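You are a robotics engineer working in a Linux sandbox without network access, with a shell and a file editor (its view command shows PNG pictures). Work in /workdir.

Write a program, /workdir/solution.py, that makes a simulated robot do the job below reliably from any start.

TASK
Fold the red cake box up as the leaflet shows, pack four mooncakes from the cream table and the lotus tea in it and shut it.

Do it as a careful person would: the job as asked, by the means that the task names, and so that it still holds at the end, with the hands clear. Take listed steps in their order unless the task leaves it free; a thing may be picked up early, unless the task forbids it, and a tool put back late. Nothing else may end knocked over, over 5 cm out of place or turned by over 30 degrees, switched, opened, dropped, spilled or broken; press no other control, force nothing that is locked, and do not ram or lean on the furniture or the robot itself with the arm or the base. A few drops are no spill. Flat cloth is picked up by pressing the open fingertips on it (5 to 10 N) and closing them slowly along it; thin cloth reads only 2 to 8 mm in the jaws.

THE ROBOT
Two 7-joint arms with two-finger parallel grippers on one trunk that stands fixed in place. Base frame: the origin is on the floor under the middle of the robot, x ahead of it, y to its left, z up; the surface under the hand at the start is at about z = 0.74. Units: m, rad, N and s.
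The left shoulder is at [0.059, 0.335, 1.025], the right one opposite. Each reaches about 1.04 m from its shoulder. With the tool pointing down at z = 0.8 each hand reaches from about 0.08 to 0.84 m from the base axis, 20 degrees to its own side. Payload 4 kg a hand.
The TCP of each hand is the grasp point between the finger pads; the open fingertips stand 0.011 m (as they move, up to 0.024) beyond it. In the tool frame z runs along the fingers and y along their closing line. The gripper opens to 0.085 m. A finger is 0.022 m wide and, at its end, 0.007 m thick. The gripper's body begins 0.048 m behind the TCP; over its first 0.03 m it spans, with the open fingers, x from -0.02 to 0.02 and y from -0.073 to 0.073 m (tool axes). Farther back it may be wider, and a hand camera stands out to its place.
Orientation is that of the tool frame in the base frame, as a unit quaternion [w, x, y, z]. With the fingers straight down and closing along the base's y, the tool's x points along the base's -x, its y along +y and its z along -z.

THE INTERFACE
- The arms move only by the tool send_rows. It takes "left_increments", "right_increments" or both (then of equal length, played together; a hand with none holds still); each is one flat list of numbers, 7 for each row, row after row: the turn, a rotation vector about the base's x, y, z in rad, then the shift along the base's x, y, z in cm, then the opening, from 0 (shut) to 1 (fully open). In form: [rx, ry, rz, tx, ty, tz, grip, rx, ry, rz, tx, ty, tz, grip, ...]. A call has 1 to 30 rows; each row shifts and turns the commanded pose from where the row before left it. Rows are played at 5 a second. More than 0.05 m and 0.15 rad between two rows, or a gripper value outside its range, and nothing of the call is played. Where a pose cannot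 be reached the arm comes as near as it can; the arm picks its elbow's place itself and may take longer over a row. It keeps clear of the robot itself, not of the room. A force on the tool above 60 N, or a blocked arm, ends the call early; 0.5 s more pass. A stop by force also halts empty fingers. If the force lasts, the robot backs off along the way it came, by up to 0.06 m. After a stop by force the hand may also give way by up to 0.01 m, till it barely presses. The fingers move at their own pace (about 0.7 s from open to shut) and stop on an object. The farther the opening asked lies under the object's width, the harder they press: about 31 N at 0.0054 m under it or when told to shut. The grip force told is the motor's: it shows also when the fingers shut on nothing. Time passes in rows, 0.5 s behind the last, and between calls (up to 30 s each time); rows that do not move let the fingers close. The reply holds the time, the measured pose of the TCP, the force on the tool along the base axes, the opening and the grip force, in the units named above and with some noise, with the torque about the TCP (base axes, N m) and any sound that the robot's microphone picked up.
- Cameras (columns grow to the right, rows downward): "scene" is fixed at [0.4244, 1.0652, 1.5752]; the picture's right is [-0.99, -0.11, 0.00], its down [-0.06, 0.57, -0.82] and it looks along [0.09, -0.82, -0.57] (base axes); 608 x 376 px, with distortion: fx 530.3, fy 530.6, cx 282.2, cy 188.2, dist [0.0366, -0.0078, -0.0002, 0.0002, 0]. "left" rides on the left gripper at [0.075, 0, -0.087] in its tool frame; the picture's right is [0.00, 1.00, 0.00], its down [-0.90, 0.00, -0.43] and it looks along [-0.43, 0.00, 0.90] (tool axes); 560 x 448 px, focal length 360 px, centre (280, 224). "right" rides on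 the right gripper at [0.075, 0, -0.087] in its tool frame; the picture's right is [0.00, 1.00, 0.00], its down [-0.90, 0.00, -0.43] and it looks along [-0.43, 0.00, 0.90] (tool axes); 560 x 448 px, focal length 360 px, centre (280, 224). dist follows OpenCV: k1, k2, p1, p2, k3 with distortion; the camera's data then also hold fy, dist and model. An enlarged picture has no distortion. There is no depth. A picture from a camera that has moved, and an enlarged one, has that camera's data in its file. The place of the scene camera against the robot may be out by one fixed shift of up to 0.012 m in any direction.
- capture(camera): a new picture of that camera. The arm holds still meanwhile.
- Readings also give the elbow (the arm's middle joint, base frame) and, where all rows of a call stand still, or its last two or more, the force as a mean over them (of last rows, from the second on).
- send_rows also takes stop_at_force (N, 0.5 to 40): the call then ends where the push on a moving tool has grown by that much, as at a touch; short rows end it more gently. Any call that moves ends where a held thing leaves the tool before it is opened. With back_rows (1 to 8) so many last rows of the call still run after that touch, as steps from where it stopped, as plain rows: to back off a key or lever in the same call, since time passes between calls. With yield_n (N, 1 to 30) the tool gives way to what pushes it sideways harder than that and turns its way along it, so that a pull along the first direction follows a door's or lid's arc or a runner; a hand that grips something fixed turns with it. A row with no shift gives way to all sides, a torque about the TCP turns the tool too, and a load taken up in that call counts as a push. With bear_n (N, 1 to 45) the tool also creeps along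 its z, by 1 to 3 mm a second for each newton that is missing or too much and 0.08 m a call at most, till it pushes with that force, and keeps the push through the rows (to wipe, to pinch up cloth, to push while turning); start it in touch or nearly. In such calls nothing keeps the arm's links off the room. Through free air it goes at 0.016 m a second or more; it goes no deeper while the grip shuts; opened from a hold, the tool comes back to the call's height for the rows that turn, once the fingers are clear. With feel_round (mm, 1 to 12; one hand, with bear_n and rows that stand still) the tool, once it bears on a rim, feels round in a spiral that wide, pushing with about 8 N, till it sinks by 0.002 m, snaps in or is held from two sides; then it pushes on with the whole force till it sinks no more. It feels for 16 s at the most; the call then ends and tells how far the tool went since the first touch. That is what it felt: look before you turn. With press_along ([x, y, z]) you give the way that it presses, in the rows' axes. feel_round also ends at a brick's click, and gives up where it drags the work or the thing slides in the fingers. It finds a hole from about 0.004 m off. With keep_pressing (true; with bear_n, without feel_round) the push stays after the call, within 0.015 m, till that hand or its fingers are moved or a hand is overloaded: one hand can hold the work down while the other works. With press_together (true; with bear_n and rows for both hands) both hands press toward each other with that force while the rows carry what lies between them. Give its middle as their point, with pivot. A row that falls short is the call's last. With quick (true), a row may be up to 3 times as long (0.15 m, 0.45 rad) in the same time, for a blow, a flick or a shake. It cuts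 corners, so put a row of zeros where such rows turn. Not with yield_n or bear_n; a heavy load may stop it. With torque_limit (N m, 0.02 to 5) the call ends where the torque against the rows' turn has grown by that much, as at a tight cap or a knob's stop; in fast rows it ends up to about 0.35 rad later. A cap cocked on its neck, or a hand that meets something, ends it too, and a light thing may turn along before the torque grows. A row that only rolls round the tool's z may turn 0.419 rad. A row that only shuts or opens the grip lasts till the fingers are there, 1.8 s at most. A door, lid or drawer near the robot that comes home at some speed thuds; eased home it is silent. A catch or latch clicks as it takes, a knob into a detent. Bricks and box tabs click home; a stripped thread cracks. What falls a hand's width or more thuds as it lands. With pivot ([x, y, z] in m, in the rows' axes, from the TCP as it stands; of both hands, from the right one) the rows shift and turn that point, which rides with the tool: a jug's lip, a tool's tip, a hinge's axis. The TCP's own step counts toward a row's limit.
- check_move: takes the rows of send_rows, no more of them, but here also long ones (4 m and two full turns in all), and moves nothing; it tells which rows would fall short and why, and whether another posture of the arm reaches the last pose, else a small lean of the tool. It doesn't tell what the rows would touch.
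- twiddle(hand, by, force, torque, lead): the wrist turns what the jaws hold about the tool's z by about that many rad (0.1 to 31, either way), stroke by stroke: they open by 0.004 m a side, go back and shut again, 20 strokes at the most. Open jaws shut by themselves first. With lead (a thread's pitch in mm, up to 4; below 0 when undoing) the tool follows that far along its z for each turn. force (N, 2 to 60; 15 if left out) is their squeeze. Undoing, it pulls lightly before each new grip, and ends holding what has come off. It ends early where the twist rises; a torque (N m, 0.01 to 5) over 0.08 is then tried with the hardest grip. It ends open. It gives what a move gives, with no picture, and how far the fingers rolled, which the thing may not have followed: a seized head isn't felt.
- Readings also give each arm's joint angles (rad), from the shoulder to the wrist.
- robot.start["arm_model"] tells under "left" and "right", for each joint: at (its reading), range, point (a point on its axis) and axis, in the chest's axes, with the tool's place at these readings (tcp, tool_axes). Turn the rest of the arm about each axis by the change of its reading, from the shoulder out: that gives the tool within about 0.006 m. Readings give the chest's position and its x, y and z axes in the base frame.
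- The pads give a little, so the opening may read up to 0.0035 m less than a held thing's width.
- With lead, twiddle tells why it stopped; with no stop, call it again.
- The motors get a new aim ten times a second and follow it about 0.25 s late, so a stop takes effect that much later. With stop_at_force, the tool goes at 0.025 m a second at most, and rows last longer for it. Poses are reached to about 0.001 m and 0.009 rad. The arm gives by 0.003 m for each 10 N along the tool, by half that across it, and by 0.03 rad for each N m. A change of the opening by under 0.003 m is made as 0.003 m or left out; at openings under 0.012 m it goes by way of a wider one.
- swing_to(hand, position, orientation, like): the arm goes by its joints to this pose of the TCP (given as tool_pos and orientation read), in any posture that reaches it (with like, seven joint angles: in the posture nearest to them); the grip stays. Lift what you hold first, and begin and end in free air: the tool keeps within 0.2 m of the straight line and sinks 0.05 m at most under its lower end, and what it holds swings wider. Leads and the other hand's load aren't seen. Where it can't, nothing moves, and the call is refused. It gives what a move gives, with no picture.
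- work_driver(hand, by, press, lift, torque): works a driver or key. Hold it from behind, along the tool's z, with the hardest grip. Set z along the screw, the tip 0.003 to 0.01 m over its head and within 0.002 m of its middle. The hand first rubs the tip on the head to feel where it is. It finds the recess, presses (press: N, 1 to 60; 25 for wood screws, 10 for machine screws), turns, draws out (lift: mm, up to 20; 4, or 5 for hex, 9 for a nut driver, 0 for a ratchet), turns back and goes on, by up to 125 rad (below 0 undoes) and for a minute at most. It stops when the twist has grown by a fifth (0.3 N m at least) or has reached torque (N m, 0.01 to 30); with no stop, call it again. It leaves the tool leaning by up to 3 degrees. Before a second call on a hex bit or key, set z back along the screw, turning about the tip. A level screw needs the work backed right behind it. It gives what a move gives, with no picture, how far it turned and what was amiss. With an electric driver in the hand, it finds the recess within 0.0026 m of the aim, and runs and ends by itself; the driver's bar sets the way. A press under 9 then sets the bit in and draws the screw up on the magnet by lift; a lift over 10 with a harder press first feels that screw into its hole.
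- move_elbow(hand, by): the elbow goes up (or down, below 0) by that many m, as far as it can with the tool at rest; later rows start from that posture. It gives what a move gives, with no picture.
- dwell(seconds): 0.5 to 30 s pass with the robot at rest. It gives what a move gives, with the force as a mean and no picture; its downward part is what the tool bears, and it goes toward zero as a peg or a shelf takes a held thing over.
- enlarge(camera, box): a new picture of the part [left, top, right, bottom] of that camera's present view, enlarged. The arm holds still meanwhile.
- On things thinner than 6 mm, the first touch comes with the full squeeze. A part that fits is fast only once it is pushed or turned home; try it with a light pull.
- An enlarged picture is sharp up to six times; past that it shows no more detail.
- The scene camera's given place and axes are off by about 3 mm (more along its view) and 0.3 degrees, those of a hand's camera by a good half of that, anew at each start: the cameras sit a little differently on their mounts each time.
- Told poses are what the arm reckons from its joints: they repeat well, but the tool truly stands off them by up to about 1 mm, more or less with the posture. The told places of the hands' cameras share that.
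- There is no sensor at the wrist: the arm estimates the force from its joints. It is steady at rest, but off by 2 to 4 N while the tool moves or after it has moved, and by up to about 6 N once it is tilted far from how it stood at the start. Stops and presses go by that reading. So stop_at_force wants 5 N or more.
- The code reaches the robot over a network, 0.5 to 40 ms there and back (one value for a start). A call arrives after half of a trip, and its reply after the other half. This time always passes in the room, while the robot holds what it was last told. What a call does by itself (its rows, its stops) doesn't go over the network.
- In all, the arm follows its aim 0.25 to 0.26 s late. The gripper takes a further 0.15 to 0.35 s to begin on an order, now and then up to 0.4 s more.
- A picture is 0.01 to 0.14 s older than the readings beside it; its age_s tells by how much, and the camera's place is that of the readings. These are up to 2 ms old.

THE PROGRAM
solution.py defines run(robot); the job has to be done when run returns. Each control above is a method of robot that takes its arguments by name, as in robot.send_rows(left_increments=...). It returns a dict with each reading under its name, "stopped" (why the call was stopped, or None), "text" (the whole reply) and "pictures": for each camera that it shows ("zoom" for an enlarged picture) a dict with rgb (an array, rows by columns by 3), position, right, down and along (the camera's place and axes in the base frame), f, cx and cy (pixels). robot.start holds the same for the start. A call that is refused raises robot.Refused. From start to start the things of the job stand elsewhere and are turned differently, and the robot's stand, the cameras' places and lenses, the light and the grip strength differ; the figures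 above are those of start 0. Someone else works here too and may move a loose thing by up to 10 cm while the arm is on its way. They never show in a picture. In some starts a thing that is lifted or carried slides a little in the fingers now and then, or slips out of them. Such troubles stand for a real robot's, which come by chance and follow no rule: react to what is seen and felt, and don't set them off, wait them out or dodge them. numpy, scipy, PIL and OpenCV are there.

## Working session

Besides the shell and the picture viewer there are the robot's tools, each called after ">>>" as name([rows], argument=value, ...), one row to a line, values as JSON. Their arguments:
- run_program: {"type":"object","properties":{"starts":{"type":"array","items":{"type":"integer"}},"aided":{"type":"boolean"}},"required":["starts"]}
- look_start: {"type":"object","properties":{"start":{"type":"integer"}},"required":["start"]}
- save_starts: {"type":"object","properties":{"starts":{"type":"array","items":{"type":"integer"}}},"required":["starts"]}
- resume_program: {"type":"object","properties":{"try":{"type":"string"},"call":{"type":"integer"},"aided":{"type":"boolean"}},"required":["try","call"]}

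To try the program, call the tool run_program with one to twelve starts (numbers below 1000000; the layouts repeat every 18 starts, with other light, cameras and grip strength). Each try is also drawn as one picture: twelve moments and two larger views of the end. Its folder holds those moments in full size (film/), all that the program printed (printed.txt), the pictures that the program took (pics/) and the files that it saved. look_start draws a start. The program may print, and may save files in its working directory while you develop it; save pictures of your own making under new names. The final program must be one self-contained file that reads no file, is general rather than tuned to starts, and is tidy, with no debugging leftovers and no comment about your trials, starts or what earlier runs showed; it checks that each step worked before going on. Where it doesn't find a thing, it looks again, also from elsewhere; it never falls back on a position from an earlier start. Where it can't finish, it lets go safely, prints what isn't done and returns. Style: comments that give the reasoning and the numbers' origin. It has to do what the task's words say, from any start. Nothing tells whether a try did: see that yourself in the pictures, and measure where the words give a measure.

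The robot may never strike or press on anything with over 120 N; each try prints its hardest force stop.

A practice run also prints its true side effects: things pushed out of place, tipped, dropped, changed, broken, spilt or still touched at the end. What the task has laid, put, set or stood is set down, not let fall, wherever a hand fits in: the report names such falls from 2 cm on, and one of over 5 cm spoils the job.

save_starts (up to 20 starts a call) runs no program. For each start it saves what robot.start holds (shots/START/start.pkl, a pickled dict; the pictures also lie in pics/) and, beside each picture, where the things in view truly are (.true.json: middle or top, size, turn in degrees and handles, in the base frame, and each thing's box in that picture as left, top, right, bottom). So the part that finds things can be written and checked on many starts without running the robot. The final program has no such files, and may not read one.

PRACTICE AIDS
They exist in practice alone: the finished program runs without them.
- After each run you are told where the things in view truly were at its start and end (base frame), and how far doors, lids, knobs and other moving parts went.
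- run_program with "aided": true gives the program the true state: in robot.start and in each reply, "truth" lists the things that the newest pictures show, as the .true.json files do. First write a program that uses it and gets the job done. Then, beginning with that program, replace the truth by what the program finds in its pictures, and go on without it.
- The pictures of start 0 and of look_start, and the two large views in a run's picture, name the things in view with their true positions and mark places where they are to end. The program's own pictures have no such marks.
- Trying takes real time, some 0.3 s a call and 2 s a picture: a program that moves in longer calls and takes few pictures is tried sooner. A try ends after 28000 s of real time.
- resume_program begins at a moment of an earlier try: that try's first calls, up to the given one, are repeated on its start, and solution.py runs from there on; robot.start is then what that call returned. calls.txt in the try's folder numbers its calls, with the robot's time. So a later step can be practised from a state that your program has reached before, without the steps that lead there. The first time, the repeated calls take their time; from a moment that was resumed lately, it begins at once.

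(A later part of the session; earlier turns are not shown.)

```bash
cd /workdir; cat src/10_base.py src/20_card.py src/40_arms.py
```

```text
"""Fold the red cake box, pack four mooncakes and the lotus tea, and shut it.

Lengths are in mm, angles in degrees, forces in N. Most poses are given in the box's frame: the
origin lies on the table under the middle of the box's floor, +Y points to the front wall, -Y to
the lid and +X to the "far" side wall. The blank is first slid round till these axes are the
robot's, so that each hand always meets each crease in the same way.
"""
import re
from collections import namedtuple

import cv2
import numpy as np
from scipy.spatial.transform import Rotation

TABLE = 740.0                                  # height of the table top, from the task's text
HANDS = ("left", "right")
SIDE = {"left": 1, "right": -1}                # on which side of the robot (+-y) a hand belongs
OTHER = {"left": "right", "right": "left"}
UP = np.array([0.0, 0.0, 1.0])


class Trouble(Exception):
    """A step did not go as it should; the message says how."""


def vec(*values):
    return np.array(values, float)


def sin(degrees):
    return np.sin(np.radians(degrees))


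def cos(degrees):
    return np.cos(np.radians(degrees))


def bearing(v):
    return np.degrees(np.arctan2(v[1], v[0]))


def wrap(degrees):
    return (degrees + 180) % 360 - 180


def turn(axis, degrees):
    return Rotation.from_rotvec(np.radians(degrees) * np.asarray(axis, float)).as_matrix()


def spin(degrees):
    """Rotation about the vertical."""
    c, s = cos(degrees), sin(degrees)
    return np.array([[c, -s, 0], [s, c, 0], [0, 0, 1]])


class Frame:
    """A place on the table and a heading, against the robot's base."""

    def __init__(self, x=0.0, y=0.0, heading=0.0):
        self.place = vec(x, y, heading)
        self.origin, self.heading, self.axes = vec(x, y, TABLE), heading, spin(heading)

    def to_base(self, points):
        return np.asarray(points, float) @ self.axes.T + self.origin

    def from_base(self, points):
        return (np.asarray(points, float) - self.origin) @ self.axes


# ------------------------------------------------------------------------------------------------
# The card. All its measures are taken from pictures of the flat blank.

CARD = 3.0                    # thickness; each crease turns about the middle of it
HALF_X, HALF_Y = 106.5, 86.5  # from the middle of the floor to its creases
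WALL = 48.0                   # crease to crease, front and back wall
WALL_TOP = 6.8                # the strip between the front wall and the inner wall
LID = 163.0

# A panel hangs on its parent by a crease through `hinge` and extends `length` along `out`. Its
# outline is in (along the crease, out from it) and begins and ends on the crease.
Panel = namedtuple("Panel", "parent hinge out length outline")


def panel(parent, hinge, out, outline):
    outline = np.array(outline, float)
    return Panel(parent, vec(*hinge, CARD / 2), vec(*out, 0), outline[:, 1].max(), outline)


def both_ways(half):
    return half + [(-s, d) for s, d in half[::-1]]


def make_panels():
    panels = {
        "front wall": panel("floor", (0, HALF_Y), (0, 1), both_ways([(108, 0), (108, WALL)])),
        "wall top": panel("front wall", (0, HALF_Y + WALL), (0, 1),
                          both_ways([(104, 0), (104, WALL_TOP)])),
        "inner wall": panel("wall top", (0, HALF_Y + WALL + WALL_TOP), (0, 1),
                            both_ways([(103.5, 0), (101, 45.2)])),
        "back wall": panel("floor", (0, -HALF_Y), (0, -1), both_ways([(108, 0), (108, WALL)])),
        "lid": panel("back wall", (0, -HALF_Y - WALL), (0, -1), both_ways([(102, 0), (102, LID)])),
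        "flap": panel("lid", (0, -HALF_Y - WALL - LID), (0, -1), both_ways([(97.5, 0), (86, 40)])),
    }
    wing = [(3.5, 0), (6, 8), (11, 15), (20, 24), (34, 33), (51, 40.5), (141, 40.5), (156, 0)]
    for name, sx in (("far", 1), ("near", -1)):
        panels[name + " side"] = panel("floor", (sx * HALF_X, 0), (sx, 0),
                                       both_ways([(84.5, 0), (84.5, 47)]))
        panels[name + " wing"] = panel("lid", (sx * 102, -HALF_Y - WALL), (sx, 0),
                                       [(sx * s, d) for s, d in wing])
        for end, sy, length in (("front", 1, 59.5), ("back", -1, 54.5)):
            ear = [(2.5, 0), (2.5, length), (35.5, length), (45.5, length - 20), (45.5, 0)]
            panels[f"{name} {end} ear"] = panel(name + " side", (sx * HALF_X, sy * 83), (0, sy),
                                                [(sx * sy * s, d) for s, d in ear])
    return panels


PANELS = make_panels()
FLOOR = np.array([(HALF_X, HALF_Y), (HALF_X, -HALF_Y), (-HALF_X, -HALF_Y), (-HALF_X, HALF_Y)])


def card_shape(angles):
    """Middle surface and inner normal of each panel, in the box's frame, with the creases folded
    by `angles`."""
    placed = {"floor": (np.eye(3), np.zeros(3))}
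    shape = {"floor": (np.c_[FLOOR, np.full(4, CARD / 2)], UP)}
    for name, p in PANELS.items():
        along = np.cross(p.out, UP)
        fold = turn(along, angles.get(name, 0))
        axes, shift = placed[p.parent]
        axes, shift = placed[name] = axes @ fold, shift + axes @ (p.hinge - fold @ p.hinge)
        flat = p.hinge + np.outer(p.outline[:, 0], along) + np.outer(p.outline[:, 1], p.out)
        shape[name] = flat @ axes.T + shift, axes[:, 2]
    return shape


# ------------------------------------------------------------------------------------------------
# Moving. A pose is (x, y, z, yaw, lean x, lean y, gap): the point between the fingertips, the turn
# about the vertical, how far and which way the wrist leans out from over the tips, and the jaws'
# opening. With yaw 0 the jaws close along y and the camera is on the robot's side of the hand.

SHOULDER = {"left": vec(59, 335, 1025), "right": vec(59, -335, 1025)}
WRIST = 309.0           # behind the TCP, and
ARM = 724.0             # the most from shoulder to wrist, less a reserve: both from arm_model
OPEN = 85.0
FINGER = 11.0           # half the fingers' width, where they end square
ROUND = 3.5             # across their thickness they end round, with this radius


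def tool(yaw, lean=(0, 0)):
    return turn((-lean[1], lean[0], 0), 1) @ spin(yaw) @ np.diag([-1.0, 1.0, -1.0])


def pose(at, yaw, lean=(0, 0), gap=0.0, by=(0, 0, 0)):
    """The pose that puts the point `by` (tool axes, from between the tips) at `at`."""
    return np.r_[np.asarray(at, float) - tool(yaw, lean) @ by, yaw, lean, gap]


def moved(p, x=0, y=0, z=0, gap=None):
    return np.r_[p[:3] + (x, y, z), p[3:6], p[6] if gap is None else gap]


def finger_length(gap):
    """The fingers swing on links, so the tips stand 11 (open) to 24 (shut) beyond the TCP."""
    return np.sqrt(57.5 ** 2 - (gap / 2 - 5.5) ** 2) - 33


def tcp(p):
    axes = tool(p[3], p[4:6])
    return p[:3] - axes[:, 2] * finger_length(p[6]), axes


def within_reach(hand, p):
    """The base-frame pose, with a yaw that the last joint allows, and leant toward the shoulder as
    far as the arm needs to get there."""
    p = p.copy()
    p[3] = SIDE[hand] * np.clip(SIDE[hand] * p[3], -20, 283)
    for _ in range(4):
        point, axes = tcp(p)
        arm = point - WRIST * axes[:, 2] - SHOULDER[hand]
        excess = np.linalg.norm(arm) - ARM
        if excess > 0:
            p[4:6] -= arm[:2] / np.linalg.norm(arm[:2]) * np.degrees(excess / WRIST)
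    return p


class Arms:
    """Moves the hands through poses given in `frame`, and tells their readings in it."""

    def __init__(self, robot):
        self.robot, self.state, self.frame = robot, robot.start, Frame()
        self.clicks = 0
        self.aim = {}                              # the commanded poses, in the base frame
        for hand in HANDS:
            self.take_aim(hand, 135 * SIDE[hand], np.clip(self.gap(hand), 0, OPEN))

    def call(self, control, **arguments):
        try:
            self.state = getattr(self.robot, control)(**arguments)
        except self.robot.Refused as refusal:
            raise Trouble(f"{control} was refused: {refusal}") from refusal
        self.clicks += sum(line.count("click") for line in self.state["text"].splitlines()
                           if line.startswith("heard"))

    def wait(self, seconds):
        self.call("dwell", seconds=seconds)

    def gap(self, hand):
        return self.state[hand + "_finger_gap"] * 1000

    def squeeze(self, hand):
        return self.state[hand + "_finger_force"]

    def holds(self, hand):
        """Empty jaws read 0.1 N unless they are shut on each other."""
        return self.squeeze(hand) > 1.5 and self.gap(hand) > 1.5

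    def force(self, hand):
        return np.array(self.state[hand + "_force"]) @ self.frame.axes

    def measured(self, hand, gap):
        w, x, y, z = self.state[hand + "_orientation"]
        axes = Rotation.from_quat([x, y, z, w]).as_matrix()
        point = np.array(self.state[hand + "_tool_pos"]) * 1000
        return point + axes[:, 2] * finger_length(gap), axes

    def tip(self, hand, by=(0, 0, 0)):
        """Where a point of the fingers is. The arm is springy, so under load this is not the aim."""
        point, axes = self.measured(hand, self.gap(hand))
        return self.frame.from_base(point + axes @ by)

    def take_aim(self, hand, yaw_near, gap):
        """Makes the measured pose the commanded one, as the robot does after a stop."""
        point, axes = self.measured(hand, gap)
        back = -axes[:, 2]
        lean = back[:2] / np.sinc(np.arccos(min(back[2], 1)) / np.pi) * 180 / np.pi
        yaw = bearing(turn((lean[1], -lean[0], 0), 1) @ -axes[:, 0])
        self.aim[hand] = np.r_[point, yaw_near + wrap(yaw - yaw_near), lean, gap]

    def to_base(self, p):
        f = self.frame
        return np.r_[f.to_base(p[:3]), p[3] + f.heading, f.axes[:2, :2] @ p[4:6], p[6]]

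    def now(self, hand):
        f, p = self.frame, self.aim[hand]
        return np.r_[f.from_base(p[:3]), p[3] - f.heading, p[4:6] @ f.axes[:2, :2], p[6]]

    def eased(self, hand):
        """The pose just above where the hand truly is. A pressing hand aims deep and to one side,
        and lifted from there it would drag the card along."""
        p = self.now(hand)
        return np.r_[self.frame.from_base(self.measured(hand, p[6])[0]) + 2 * UP, p[3:]]

    def rows(self, paths, step, degrees):
        """The hands' paths cut into rows of at most so many mm and degrees, played together."""
        count = max(len(path) for path in paths.values())
        paths = {hand: np.array([self.aim[hand]] + path + path[-1:] * (count - len(path)))
                 for hand, path in paths.items()}
        rows = {hand: [] for hand in paths}
        for k in range(count):
            legs = [path[k + 1] - path[k] for path in paths.values()]
            cuts = max(max(np.linalg.norm(leg[:3]) / step,
                           (abs(leg[3]) + np.hypot(*leg[4:6])) / degrees) for leg in legs)
            cuts = max(int(np.ceil(cuts - 1e-6)), 1)
            for (hand, path), leg in zip(paths.items(), legs):
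                rows[hand] += [within_reach(hand, path[k] + leg * (j + 1) / cuts)
                               for j in range(cuts)]
        return rows

    def increments(self, hand, rows):
        numbers = []
        for p in rows:
            (start, start_axes), (end, end_axes) = tcp(self.aim[hand]), tcp(p)
            numbers += [*Rotation.from_matrix(end_axes @ start_axes.T).as_rotvec(),
                        *(end - start) / 10, np.clip(p[6] / OPEN, 0, 1)]
            self.aim[hand] = p
        return [float(n) for n in numbers]

    def go(self, paths, step=35, degrees=7.5, carrying=False, **options):
        """Takes the hands through their lists of poses. Raises Trouble where the robot stops."""
        rows = self.rows({hand: [within_reach(hand, self.to_base(p)) for p in path]
                          for hand, path in paths.items()}, step, degrees)
        for _ in range(12):
            left_over = len(next(iter(rows.values())))
            if left_over == 0:
                return
            count = int(np.ceil(left_over / np.ceil(left_over / 30)))
            self.call("send_rows", **options,
                      **{hand + "_increments": self.increments(hand, path[:count])
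                         for hand, path in rows.items()})
            why = self.state["stopped"]
            if not why and "out of reach" not in self.state["text"]:
                rows = {hand: path[count:] for hand, path in rows.items()}
                continue
            row = re.search(r"row (\d+)", why or self.state["text"])
            row = min(int(row[1]), count) - 1 if row else count - 1
            rest = {hand: rows[hand][row:] if hand in rows else [self.aim[hand]] for hand in HANDS}
            for hand in HANDS if why else rows:
                self.take_aim(hand, rest[hand][0][3], rest[hand][0][6])
            if "held thing left" not in (why or "") or carrying and not all(map(self.holds, paths)):
                raise Trouble(why or "a pose was out of reach")
            # Card that slides off a finger counts as a lost load. That stop takes the pressure
            # off both hands, so both go on to their aims.
            rows = self.rows(rest, step, degrees)
        raise Trouble("the move was stopped again and again")

    def move(self, hand, *path, **options):
        self.go({hand: list(path)}, **options)

    def travel(self, goals):
        """Through free air, in long rows, to one pose for each hand."""
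        self.go({hand: [p] for hand, p in goals.items()}, step=50, degrees=20, quick=True)
        # Increments add up, so an error that a stop left behind would stay. Here it is taken out.
        off = [hand for hand, p in goals.items() if np.linalg.norm(self.tip(hand) - p[:3]) > 2.5]
        if off:
            print('   off', [(h, self.tip(h) - goals[h][:3]) for h in off])
            for hand in off:
                self.take_aim(hand, self.aim[hand][3], goals[hand][6])
            self.go({hand: [goals[hand]] for hand in off})

    def change_posture(self, hand, p, joints):
        """Swings the arm to the pose, in the posture nearest to these joint angles."""
        p = self.to_base(p)
        point, axes = tcp(p)
        self.call("swing_to", hand=hand, position=(point / 1000).tolist(),
                  orientation=np.roll(Rotation.from_matrix(axes).as_quat(), 1).tolist(),
                  like=np.radians(np.clip(joints, -170, 170)).tolist())
        self.take_aim(hand, p[3], self.aim[hand][6])

    def lower(self, hand, p):
        """Down to a pose that should be in free air; meeting something on the way is Trouble."""
        self.move(hand, p, stop_at_force=10)

    def press(self, hand, p, newtons):
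        """From above the pose `p`, where the fingers touch, presses straight down."""
        self.lower(hand, moved(p, z=6))
        free = self.force(hand)
        aim = moved(p, z=-0.45 * newtons)
        self.move(hand, p, aim, step=5)
        # The arm gives about 0.65 mm per N, and pushes sideways as it does; both are corrected.
        for _ in range(4):
            missing = UP * newtons - (self.force(hand) - free)
            if np.abs(missing).max() < 3.5:
                break
            aim = moved(aim, *np.clip(-missing * (0.4, 0.4, 0.65), -12, 12))
            aim[2] = max(aim[2], p[2] - 32)        # some 40 off its aim, an arm counts as blocked
            self.move(hand, aim, step=6)


def fingertip(at, yaw, lean=(0, 0)):
    """The pose with the shut fingers' lowest point at `at`."""
    slope = tool(yaw, lean)[2, 0]
    return pose(at, yaw, lean, by=(-FINGER * np.sign(slope) * (abs(slope) > 0.1), 0, 0))
```

```bash
cd /workdir; cat src/50_job.py src/70_pack.py
```

```text
# ------------------------------------------------------------------------------------------------
# Keeping track of the box.

# Either arm's joints with the hand over the table and the elbow up and out; the arms are mirrored.
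EASY_JOINTS = (-17, 31, -47, 83, 23, 76, 148)
# Between steps each hand waits over its half of the card, its camera outward. From there it sees
# 330 of the card's length past its fingers and 650 across, so together they see all of it.
WATCH = {"left": pose((0, 95, 295), 270), "right": pose((0, -255, 295), -270)}
# From where the hands look the table over, 370 above it: x, y to the hand's own side, and lean.
LOOKOUTS = [(420, 240, 0), (620, 240, -20), (340, 400, 0), (540, 420, -15)]


class Job:
    """The robot, and what is known of the box: its frame and the angles of its creases."""

    def __init__(self, robot):
        self.robot, self.arms = robot, Arms(robot)
        self.white = dict.fromkeys(HANDS)
        self.angles = dict.fromkeys(PANELS, 0.0)
        self.camera_error = np.zeros((2, 2))       # of each hand where it watches
        self.edge, self.patience = None, 5
        self.items = []                  # cakes and tea as last seen
        self.pinned = None               # the hand that holds the card down, its pose and its tip

    def view(self, hand):
        picture = self.robot.capture(camera=hand)["pictures"][hand]
        view = View(picture, self.white[hand], self.arms.gap(hand) < 5)
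        self.white[hand] = view.white
        return view

    def local(self, at):
        """A place on the table, from the base frame to the box's."""
        return self.arms.frame.from_base([*at[:2], TABLE])[:2]

    def floor_at(self, at):
        return CARD * np.all(np.abs(self.local(at)) < (HALF_X, HALF_Y))

    def note_items(self, view, within=(-np.inf, np.inf)):
        """Finds the cakes and tea between these Y, and keeps them in mind instead of older
        sightings; a glimpse of a part does not replace one."""
        seen = [item for item in find_items(view, self.floor_at)
                if within[0] < self.local(item.at)[1] < within[1]]
        for new in seen:
            others = [old for old in self.items if np.linalg.norm(old.at - new.at) > 35]
            if new.whole or len(others) == len(self.items):
                self.items = others + [new]
        return seen

    def stand_back(self):
        """Both hands go straight up, clear of the walls, and on to where they watch."""
        arms = self.arms
        for hand in HANDS:
            if arms.holds(hand):                   # a step broke off in a grip on the card
                arms.move(hand, *[moved(arms.now(hand), gap=min(arms.gap(hand) + 20, OPEN))] * 4)
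        self.pinned = None
        paths = {hand: [arms.eased(hand)] for hand in HANDS}
        if min(path[0][2] for path in paths.values()) < 70:
            arms.go({hand: [p, moved(p, z=max(75 - p[2], 0))] for hand, (p,) in paths.items()})
        arms.travel(WATCH)
        for hand in HANDS:
            # A wrist that has passed through its straight position is bent the other way now, and
            # would meet its joints' ends in the next step.
            joints = np.degrees(arms.state[hand + "_joint angles"])
            if joints[5] < 0:
                print('   FLIPPED', hand, joints)
                joints[4:] = wrap(joints[4] + 180), -joints[5], wrap(joints[6] + 180)
                arms.change_posture(hand, WATCH[hand], joints)

    def look(self, unknown):
        """Finds the box again, and the angles of the creases in `unknown` within their ranges."""
        def fit_angles():
            for name, (low, high) in unknown.items():
                self.angles[name] = fit.angle(frame, self.angles, name, low, high)

        def move_cameras(errors):
            for view, error in zip(self.views, errors):
                view.eye[:2] -= error

        for _ in range(2):
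            self.stand_back()
            self.views = [self.view(hand) for hand in HANDS]
            fit, frame = CardFit(self.views), self.arms.frame
            move_cameras(self.camera_error @ frame.axes[:2, :2].T)
            for step in (16, 2, 1):
                fit_angles()
                frame = fit.place(frame, self.angles, step)
                # Each camera sits 2 mm or so off its told place, which would read as 2 degrees on
                # a wall. While the card lies flat, it shows by how much they differ.
                if not unknown and not any(self.angles.values()):
                    errors = fit.disagreement(frame, self.angles)
                    move_cameras(errors)
                    self.camera_error += errors @ self.arms.frame.axes[:2, :2]
            fit_angles()
            shift, self.arms.frame = frame.place - self.arms.frame.place, frame
            # Far from where it was expected, the box was seen only in part.
            if np.hypot(*shift[:2]) < 40 and abs(shift[2]) < 10:
                break
        if self.angles["lid"] < 10:
            # The box's floor is in full view, so what is not seen on it now is not there. Beyond
            # the back wall's crease, walls and lid may hide things from either hand.
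            self.items = [item for item in self.items if not self.floor_at(item.at)]
            self.note_items(self.views[0], (-HALF_Y, np.inf))
            self.note_items(self.views[1], (-np.inf, -HALF_Y))

    def attempt(self, step, *arguments):
        """A step that goes wrong only says so: the look after it tells what is left to do."""
        try:
            step(self, *arguments)
            return True
        except Trouble as trouble:
            print(f"Trouble in {step.__name__}: {trouble}")
            return False

    def begin(self, hand, ready, pin, newtons):
        """Brings a hand to the pose `ready`, and the other to hold the card down at `pin`. The card
        slides on the table under 0.4 of the force that it is held with."""
        arms, other = self.arms, OTHER[hand]
        arms.travel({hand: ready, other: moved(pin, z=30)})
        self.pinned = other, arms.frame.to_base(pin[:3])
        arms.press(other, pin, newtons)
        self.pinned = other, arms.frame.to_base(arms.tip(other))

    def follow_pin(self):
        """The pinning finger goes along with the card, and so tells how far that has slid."""
        hand, before = self.pinned
        now = self.arms.frame.to_base(self.arms.tip(hand))
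        self.arms.frame = Frame(*self.arms.frame.place + np.r_[(now - before)[:2], 0])
        self.pinned = hand, now


def find_blank(job):
    """Looks the table over from high up: for its edge, the blank, and what lies about."""
    arms = job.arms
    for hand in HANDS:
        if np.abs(np.degrees(arms.state[hand + "_joint angles"]) - EASY_JOINTS)[:6].max() > 60:
            print('   POSTURE', hand)
            arms.change_posture(hand, pose((450, 250 * SIDE[hand], 345), 0, gap=OPEN), EASY_JOINTS)
    views = []
    for x, y, lean in LOOKOUTS:
        arms.go({hand: [pose((x, y * SIDE[hand], 370), 0, (lean, 0))] for hand in HANDS})
        views += [job.view(hand) for hand in HANDS]
        if len(views) < 4:
            continue
        job.edge = table_edge(views[:2]) or table_edge(views[2:])
        for pair in zip(views[::2], views[1::2]):
            fit = CardFit(pair)
            arms.frame = fit.search()
            print('   blank', arms.frame.place, fit.quality(arms.frame, {}))
            # Where the blank is found, over nine tenths of its drawing are red.
            if job.edge and fit.quality(arms.frame, {}) > 0.8:
                for view in views:
                    job.note_items(view)
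                return
    raise Trouble("the blank or the table's edge was not found")


def work_area():
    """Outline of the blank with the places where a finger comes down beside it, as points."""
    outlines = [points[:, :2] for points, _ in card_shape({}).values()]
    edges = [np.linspace(a, b, 6) for o in outlines for a, b in zip(o, np.roll(o, 1, axis=0))]
    landings = [(sx * x, y) for sx in (1, -1) for x, y in ((190, 15), (178, -225))]
    return np.vstack(edges), np.array(landings + [(0, 222), (0, -373)])


def better_place(job):
    """Where the blank is best worked on, or None if it lies well enough: square to the robot, as
    near as the table's edge leaves room for a finger, and clear of the cakes there and on the way."""
    outline, landings = work_area()
    things = np.array([[*item.at, TABLE] for item in job.items]).reshape(-1, 3)
    start = job.arms.frame.place

    def room(points, place):
        local = Frame(*place).from_base(things)[:, None, :2]
        return np.linalg.norm(local - points, axis=2).min(initial=100) - 30

    def merit(place):
        way = min(room(outline, start + (place - start) * k / 4) for k in (1, 2, 3, 4))
        # The far side is in easy reach of both hands with the floor's middle near y = 40.
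        return (min(way, 12) + 2 * min(room(landings, place), 12)
                - 0.2 * (place[0] - job.edge) - 0.05 * abs(place[1] - 40))

    best = max((vec(job.edge + x, y, 0) for x in (180, 190, 200) for y in range(-60, 171, 10)),
               key=merit)
    if (170 < start[0] - job.edge < 215 and abs(start[2]) < 5
            and merit(start) > merit(best) - job.patience):
        return None
    return Frame(*best)


def slide(job, goal):
    """Slides the card with a finger near each of its ends. They grip only a little better than the
    table does (0.6 against 0.4), so to turn it they need all the lever that there is."""
    arms, start = job.arms, job.arms.frame
    ends = {"left": 163 if job.angles["front wall"] < 8 else 35,
            "right": -316 if job.angles["flap"] < 8 else -265}
    spots = {hand: fingertip((0, y, CARD), 270 * SIDE[hand], (0, 8 * SIDE[hand]))
             for hand, y in ends.items()}
    arms.travel({hand: moved(p, z=30) for hand, p in spots.items()})
    for hand in HANDS:
        arms.press(hand, spots[hand], 14)
    held = {hand: arms.now(hand) for hand in HANDS}
    for share in (1 / 3, 2 / 3, 1):
        arms.frame = Frame(*start.place + (goal.place - start.place) * share)
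        aims = {}
        for hand, p in held.items():
            # The arm's give leaves the card some 6 behind the aim.
            way = p[:3] - goal.from_base(start.to_base(p[:3]))
            aims[hand] = [moved(p, *way * 6 / max(np.linalg.norm(way), 6))]
        arms.go(aims, step=14)
    say(job, 'slid')


def put_in_place(job):
    """Slides the box to where it is worked on, if it has left that place or a cake has come near."""
    for _ in range(5):
        goal = better_place(job)
        if goal is None:
            break
        print('   goal', goal.place)
        job.attempt(slide, goal)
        job.look({})


def lay_out(job):
    find_blank(job)
    job.look({})
    put_in_place(job)
    job.patience = 15


# ------------------------------------------------------------------------------------------------
# Packing.

# The places keep 10 from each other and from where wings and flap come down. At the back the jaws
# close along Y and at the front along X, for there the open fingers find room. The back is filled
# first, and from the near side, so that no cake is carried over another.
Slot = namedtuple("Slot", "kind at axis")
SLOTS = [Slot("cake", vec(-58, -30), 0), Slot("cake", vec(0, -5), 0),
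         Slot("cake", vec(-54, 38), 90), Slot("cake", vec(54, 38), 90),
         Slot("tea", vec(59, -32), 0)]
# A cake sits in a stiff gold cup, 52 across and 5 high. Jaws that meet the cup take it for a rigid
# thing and close with 20 N, so the fingertips stay 5 above it, on the cake's own 48.
CAKE_WIDTH = 48.0
TIP_HEIGHT = 10.0
SQUASH = 2.2                  # asked under a thing's width: 3.5 N on a cake, which dents from 7
CARRY = 64                    # a carried thing's foot, 13 over the walls
LANE = 170                    # X at which a hand passes between the lid and the leaflet


def slot_of(job, item):
    """The index of the slot in which the thing lies well, or None."""
    for k, slot in enumerate(SLOTS):
        if (item.kind == slot.kind and item.size == POSTURES[item.kind][0]
                and np.linalg.norm(job.local(item.at) - slot.at) < 12):
            return k
    return None


def choose_grip(job, hand, item):
    """The yaw at which the open fingers best fit beside the thing, and its width between them."""
    arms, at = job.arms, job.local(item.at)
    others = [job.local(o.at) for o in job.items if np.linalg.norm(o.at - item.at) > 35]
    walls = np.linspace(*FLOOR[[0, 1]], 30), np.linspace(*FLOOR[[1, 2]], 30)
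    walls = np.vstack([*walls, -walls[0], -walls[1]])
    # With the camera away from the shoulder the hand can lean toward it without tilting the jaws.
    best = 180 * SIDE[hand] + bearing(item.at - SHOULDER[hand][:2]) - arms.frame.heading
    if item.kind == "tea":
        grips = [(best + wrap(item.heading - arms.frame.heading + 90 * k - best),
                  item.size[1 - k % 2]) for k in range(4)]
    else:
        grips = [(best + a, CAKE_WIDTH) for a in range(-90, 91, 15)]

    def merit(grip):
        yaw, width = grip
        fingers = np.array([at + (spin(yaw) @ (x, y * (width / 2 + 20), 0))[:2]
                            for x in (-FINGER, 0, FINGER) for y in (-1, 1)])
        room = min([np.linalg.norm(fingers[:, None] - walls, axis=2).min() - 8]
                   + [np.linalg.norm(fingers - other, axis=1).min() - 30 for other in others])
        return min(room, 8) - 0.05 * abs(yaw - best) - 100 * (abs(yaw + arms.frame.heading) > 280)
    return max(grips, key=merit)


def by_pads(at, height, yaw, pitch, gap):
    """The pose with the pads over `at`, their lowest corners at this height, and the hand leaning
    by `pitch` away from its camera. They touch a thing about 8 behind the tips."""
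    return pose((*at, height + 8 * cos(pitch) + FINGER * sin(pitch)), yaw, pitch * ray(yaw), gap,
                by=(0, 0, -8))


def plan_grip(job, hand, item, slot):
    """Place, yaw, pitch and width of the grip. The thing is set down with the pitch that it was
    taken with, so that it stands level, so that pitch has to reach both places."""
    yaw, width = choose_grip(job, hand, item)
    at = job.local(item.at)
    for pitch in np.arange(np.interp(at[0], (170, 230), (0, 12)), 26, 2):      # off the leaflet
        ends = [job.arms.to_base(by_pads(p, TIP_HEIGHT, a, pitch, width))
                for p, a in ((at, yaw), (slot.at, (180 + slot.axis) * SIDE[hand]))]
        if all(np.abs(within_reach(hand, p) - p).max() < 2 for p in ends):
            break
    return at, yaw, pitch, width


def close_in(job, hand, item, slot):
    """Brings the open jaws just over the thing, and returns it as seen from there. Someone may
    shift it while the hand comes, so it has to be seen twice in one place."""
    arms, height = job.arms, 120
    for _ in range(8):
        at, yaw, pitch, width = plan_grip(job, hand, item, slot)
        over = by_pads(at, height, yaw, pitch, width + 26)
        now = arms.now(hand)
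        if now[2] > 250:
            # The other hand makes room, for the arms could meet over the box.
            arms.travel({hand: moved(over, z=now[2] - over[2] - 50),
                         OTHER[hand]: moved(WATCH[OTHER[hand]], y=-130 * SIDE[hand])})
        elif np.linalg.norm(now[:2] - over[:2]) > 15:
            arms.move(hand, *[moved(p, z=max(CARRY - p[2], 0)) for p in (now, over)])
        arms.move(hand, over)
        job.items = [o for o in job.items if o is not item]
        seen = [o for o in job.note_items(job.view(hand)) if o.kind == item.kind
                and np.linalg.norm(o.at - item.at) < (130 if slot_of(job, o) is None else 35)]
        if not seen and height == 210:
            break
        if not seen:
            height = 210
            continue
        before, item = item, min(seen, key=lambda o: np.linalg.norm(o.at - item.at))
        print('   item %.0f' % height, item.kind, job.local(item.at), '%.0f' % item.heading, item.size, '%.2f' % item.match, 'yaw %.0f pitch %.0f' % (yaw, pitch), terr(job, item))
        if height < CARRY and np.linalg.norm(item.at - before.at) < 6:
            return item
        height = job.floor_at(item.at) + item.size[2] + 8
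    raise Trouble(f"the {item.kind} is not where it was seen")


def fetch(job, item, slot):
    arms = job.arms
    hand = "left" if job.local(item.at)[1] > 0 else "right"
    item = close_in(job, hand, item, slot)
    at, yaw, pitch, width = plan_grip(job, hand, item, slot)
    place_yaw = (180 + slot.axis) * SIDE[hand]
    low = by_pads(at, job.floor_at(item.at) + TIP_HEIGHT, yaw, pitch, width + 26)
    arms.move(hand, moved(low, z=item.size[2] - 2))
    arms.move(hand, low, stop_at_force=6)
    job.items = [o for o in job.items if o is not item]
    # The jaws can't make steps under 3, so they open again before a tighter try.
    for grip in width - SQUASH - np.arange(3):
        arms.move(hand, *[moved(low, gap=width + 7)] * 3, *[moved(low, gap=grip)] * 4)
        print('   grip %.1f %.1f %.1f' % (grip, arms.gap(hand), arms.squeeze(hand)))
        if arms.squeeze(hand) > 2.2:
            break
    else:
        raise Trouble(f"the jaws missed the {item.kind}")

    def aloft(at, yaw, pitch):
        return by_pads(at, CARRY + TIP_HEIGHT, yaw, pitch, grip)

    def set_down(down):
        arms.move(hand, moved(down, z=10), moved(down, z=3), down, step=18, carrying=True)
        say(job, 'down', hand)
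        down = moved(down, gap=width + 7)
        arms.move(hand, down, down, down, moved(down, z=70), step=25)

    way = [aloft(at, yaw, pitch)]
    if at[1] < -HALF_Y - 30:                       # round the raised lid
        way += [aloft((LANE, min(at[1], -340) if at[0] < LANE - 20 else at[1]), place_yaw, 0),
                aloft((LANE, -90), place_yaw, 0), aloft((LANE - 30, slot.at[1]), place_yaw, pitch)]
    elif at[1] > HALF_Y + 40:
        way += [aloft((slot.at[0], HALF_Y + 40), place_yaw, pitch)]
    try:
        arms.move(hand, *way, aloft(slot.at, place_yaw, pitch), step=25, carrying=True)
    except Trouble:
        say(job, 'broke', hand)
        if arms.holds(hand):                       # the way is barred, so the thing goes back
            last = np.argmin([np.linalg.norm(p[:2] - arms.now(hand)[:2]) for p in way])
            arms.move(hand, *way[last::-1], step=25, carrying=True)
            set_down(moved(low, gap=grip))
        raise
    say(job, 'carried', hand)
    set_down(by_pads(slot.at, CARD + TIP_HEIGHT, place_yaw, pitch, grip))


def next_move(job):
    """The thing to fetch next and its slot. What lies askew in the box is put right first; then
    come the cakes, those from the right hand's side for the back, and last the tea."""
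    loose = [item for item in job.items if slot_of(job, item) is None]
    for item in sorted(loose, key=lambda item: (not job.floor_at(item.at), item.kind == "tea",
                                                job.local(item.at)[1])):
        free = [slot for slot in SLOTS if slot.kind == item.kind
                and all(other is item or np.linalg.norm(job.local(other.at) - slot.at) > 52
                        for other in job.items)]
        if job.floor_at(item.at):
            free.sort(key=lambda slot: np.linalg.norm(job.local(item.at) - slot.at))
        if free:
            return item, free[0]
    return None


def search_table(job):
    """Forgets where things were seen outside the box, and looks the whole table over."""
    arms = job.arms
    job.items = [item for item in job.items if job.floor_at(item.at)]
    for x, y, lean in LOOKOUTS:
        arms.travel({hand: pose(arms.frame.from_base((x, y * SIDE[hand], TABLE + 370)),
                                -arms.frame.heading, (lean, 0)) for hand in HANDS})
        for hand in HANDS:
            job.note_items(job.view(hand))
    job.look({})


def pack(job):
    searches = 0
    for _ in range(16):
        if len({slot_of(job, item) for item in job.items} - {None}) == len(SLOTS):
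            return
        move = next_move(job)
        if move:
            job.attempt(fetch, *move)
            job.look({"back wall": (10, 70)})
        elif searches < 2:
            searches += 1
            search_table(job)
        else:
            break
        print('   items', *['%s%s%s%s' % (i.kind[0], job.local(i.at).round(), '' if i.size == POSTURES[i.kind][0] else i.size, terr(job, i)) for i in job.items])
    raise Trouble("not all of the cakes and the tea lie in the box")
```

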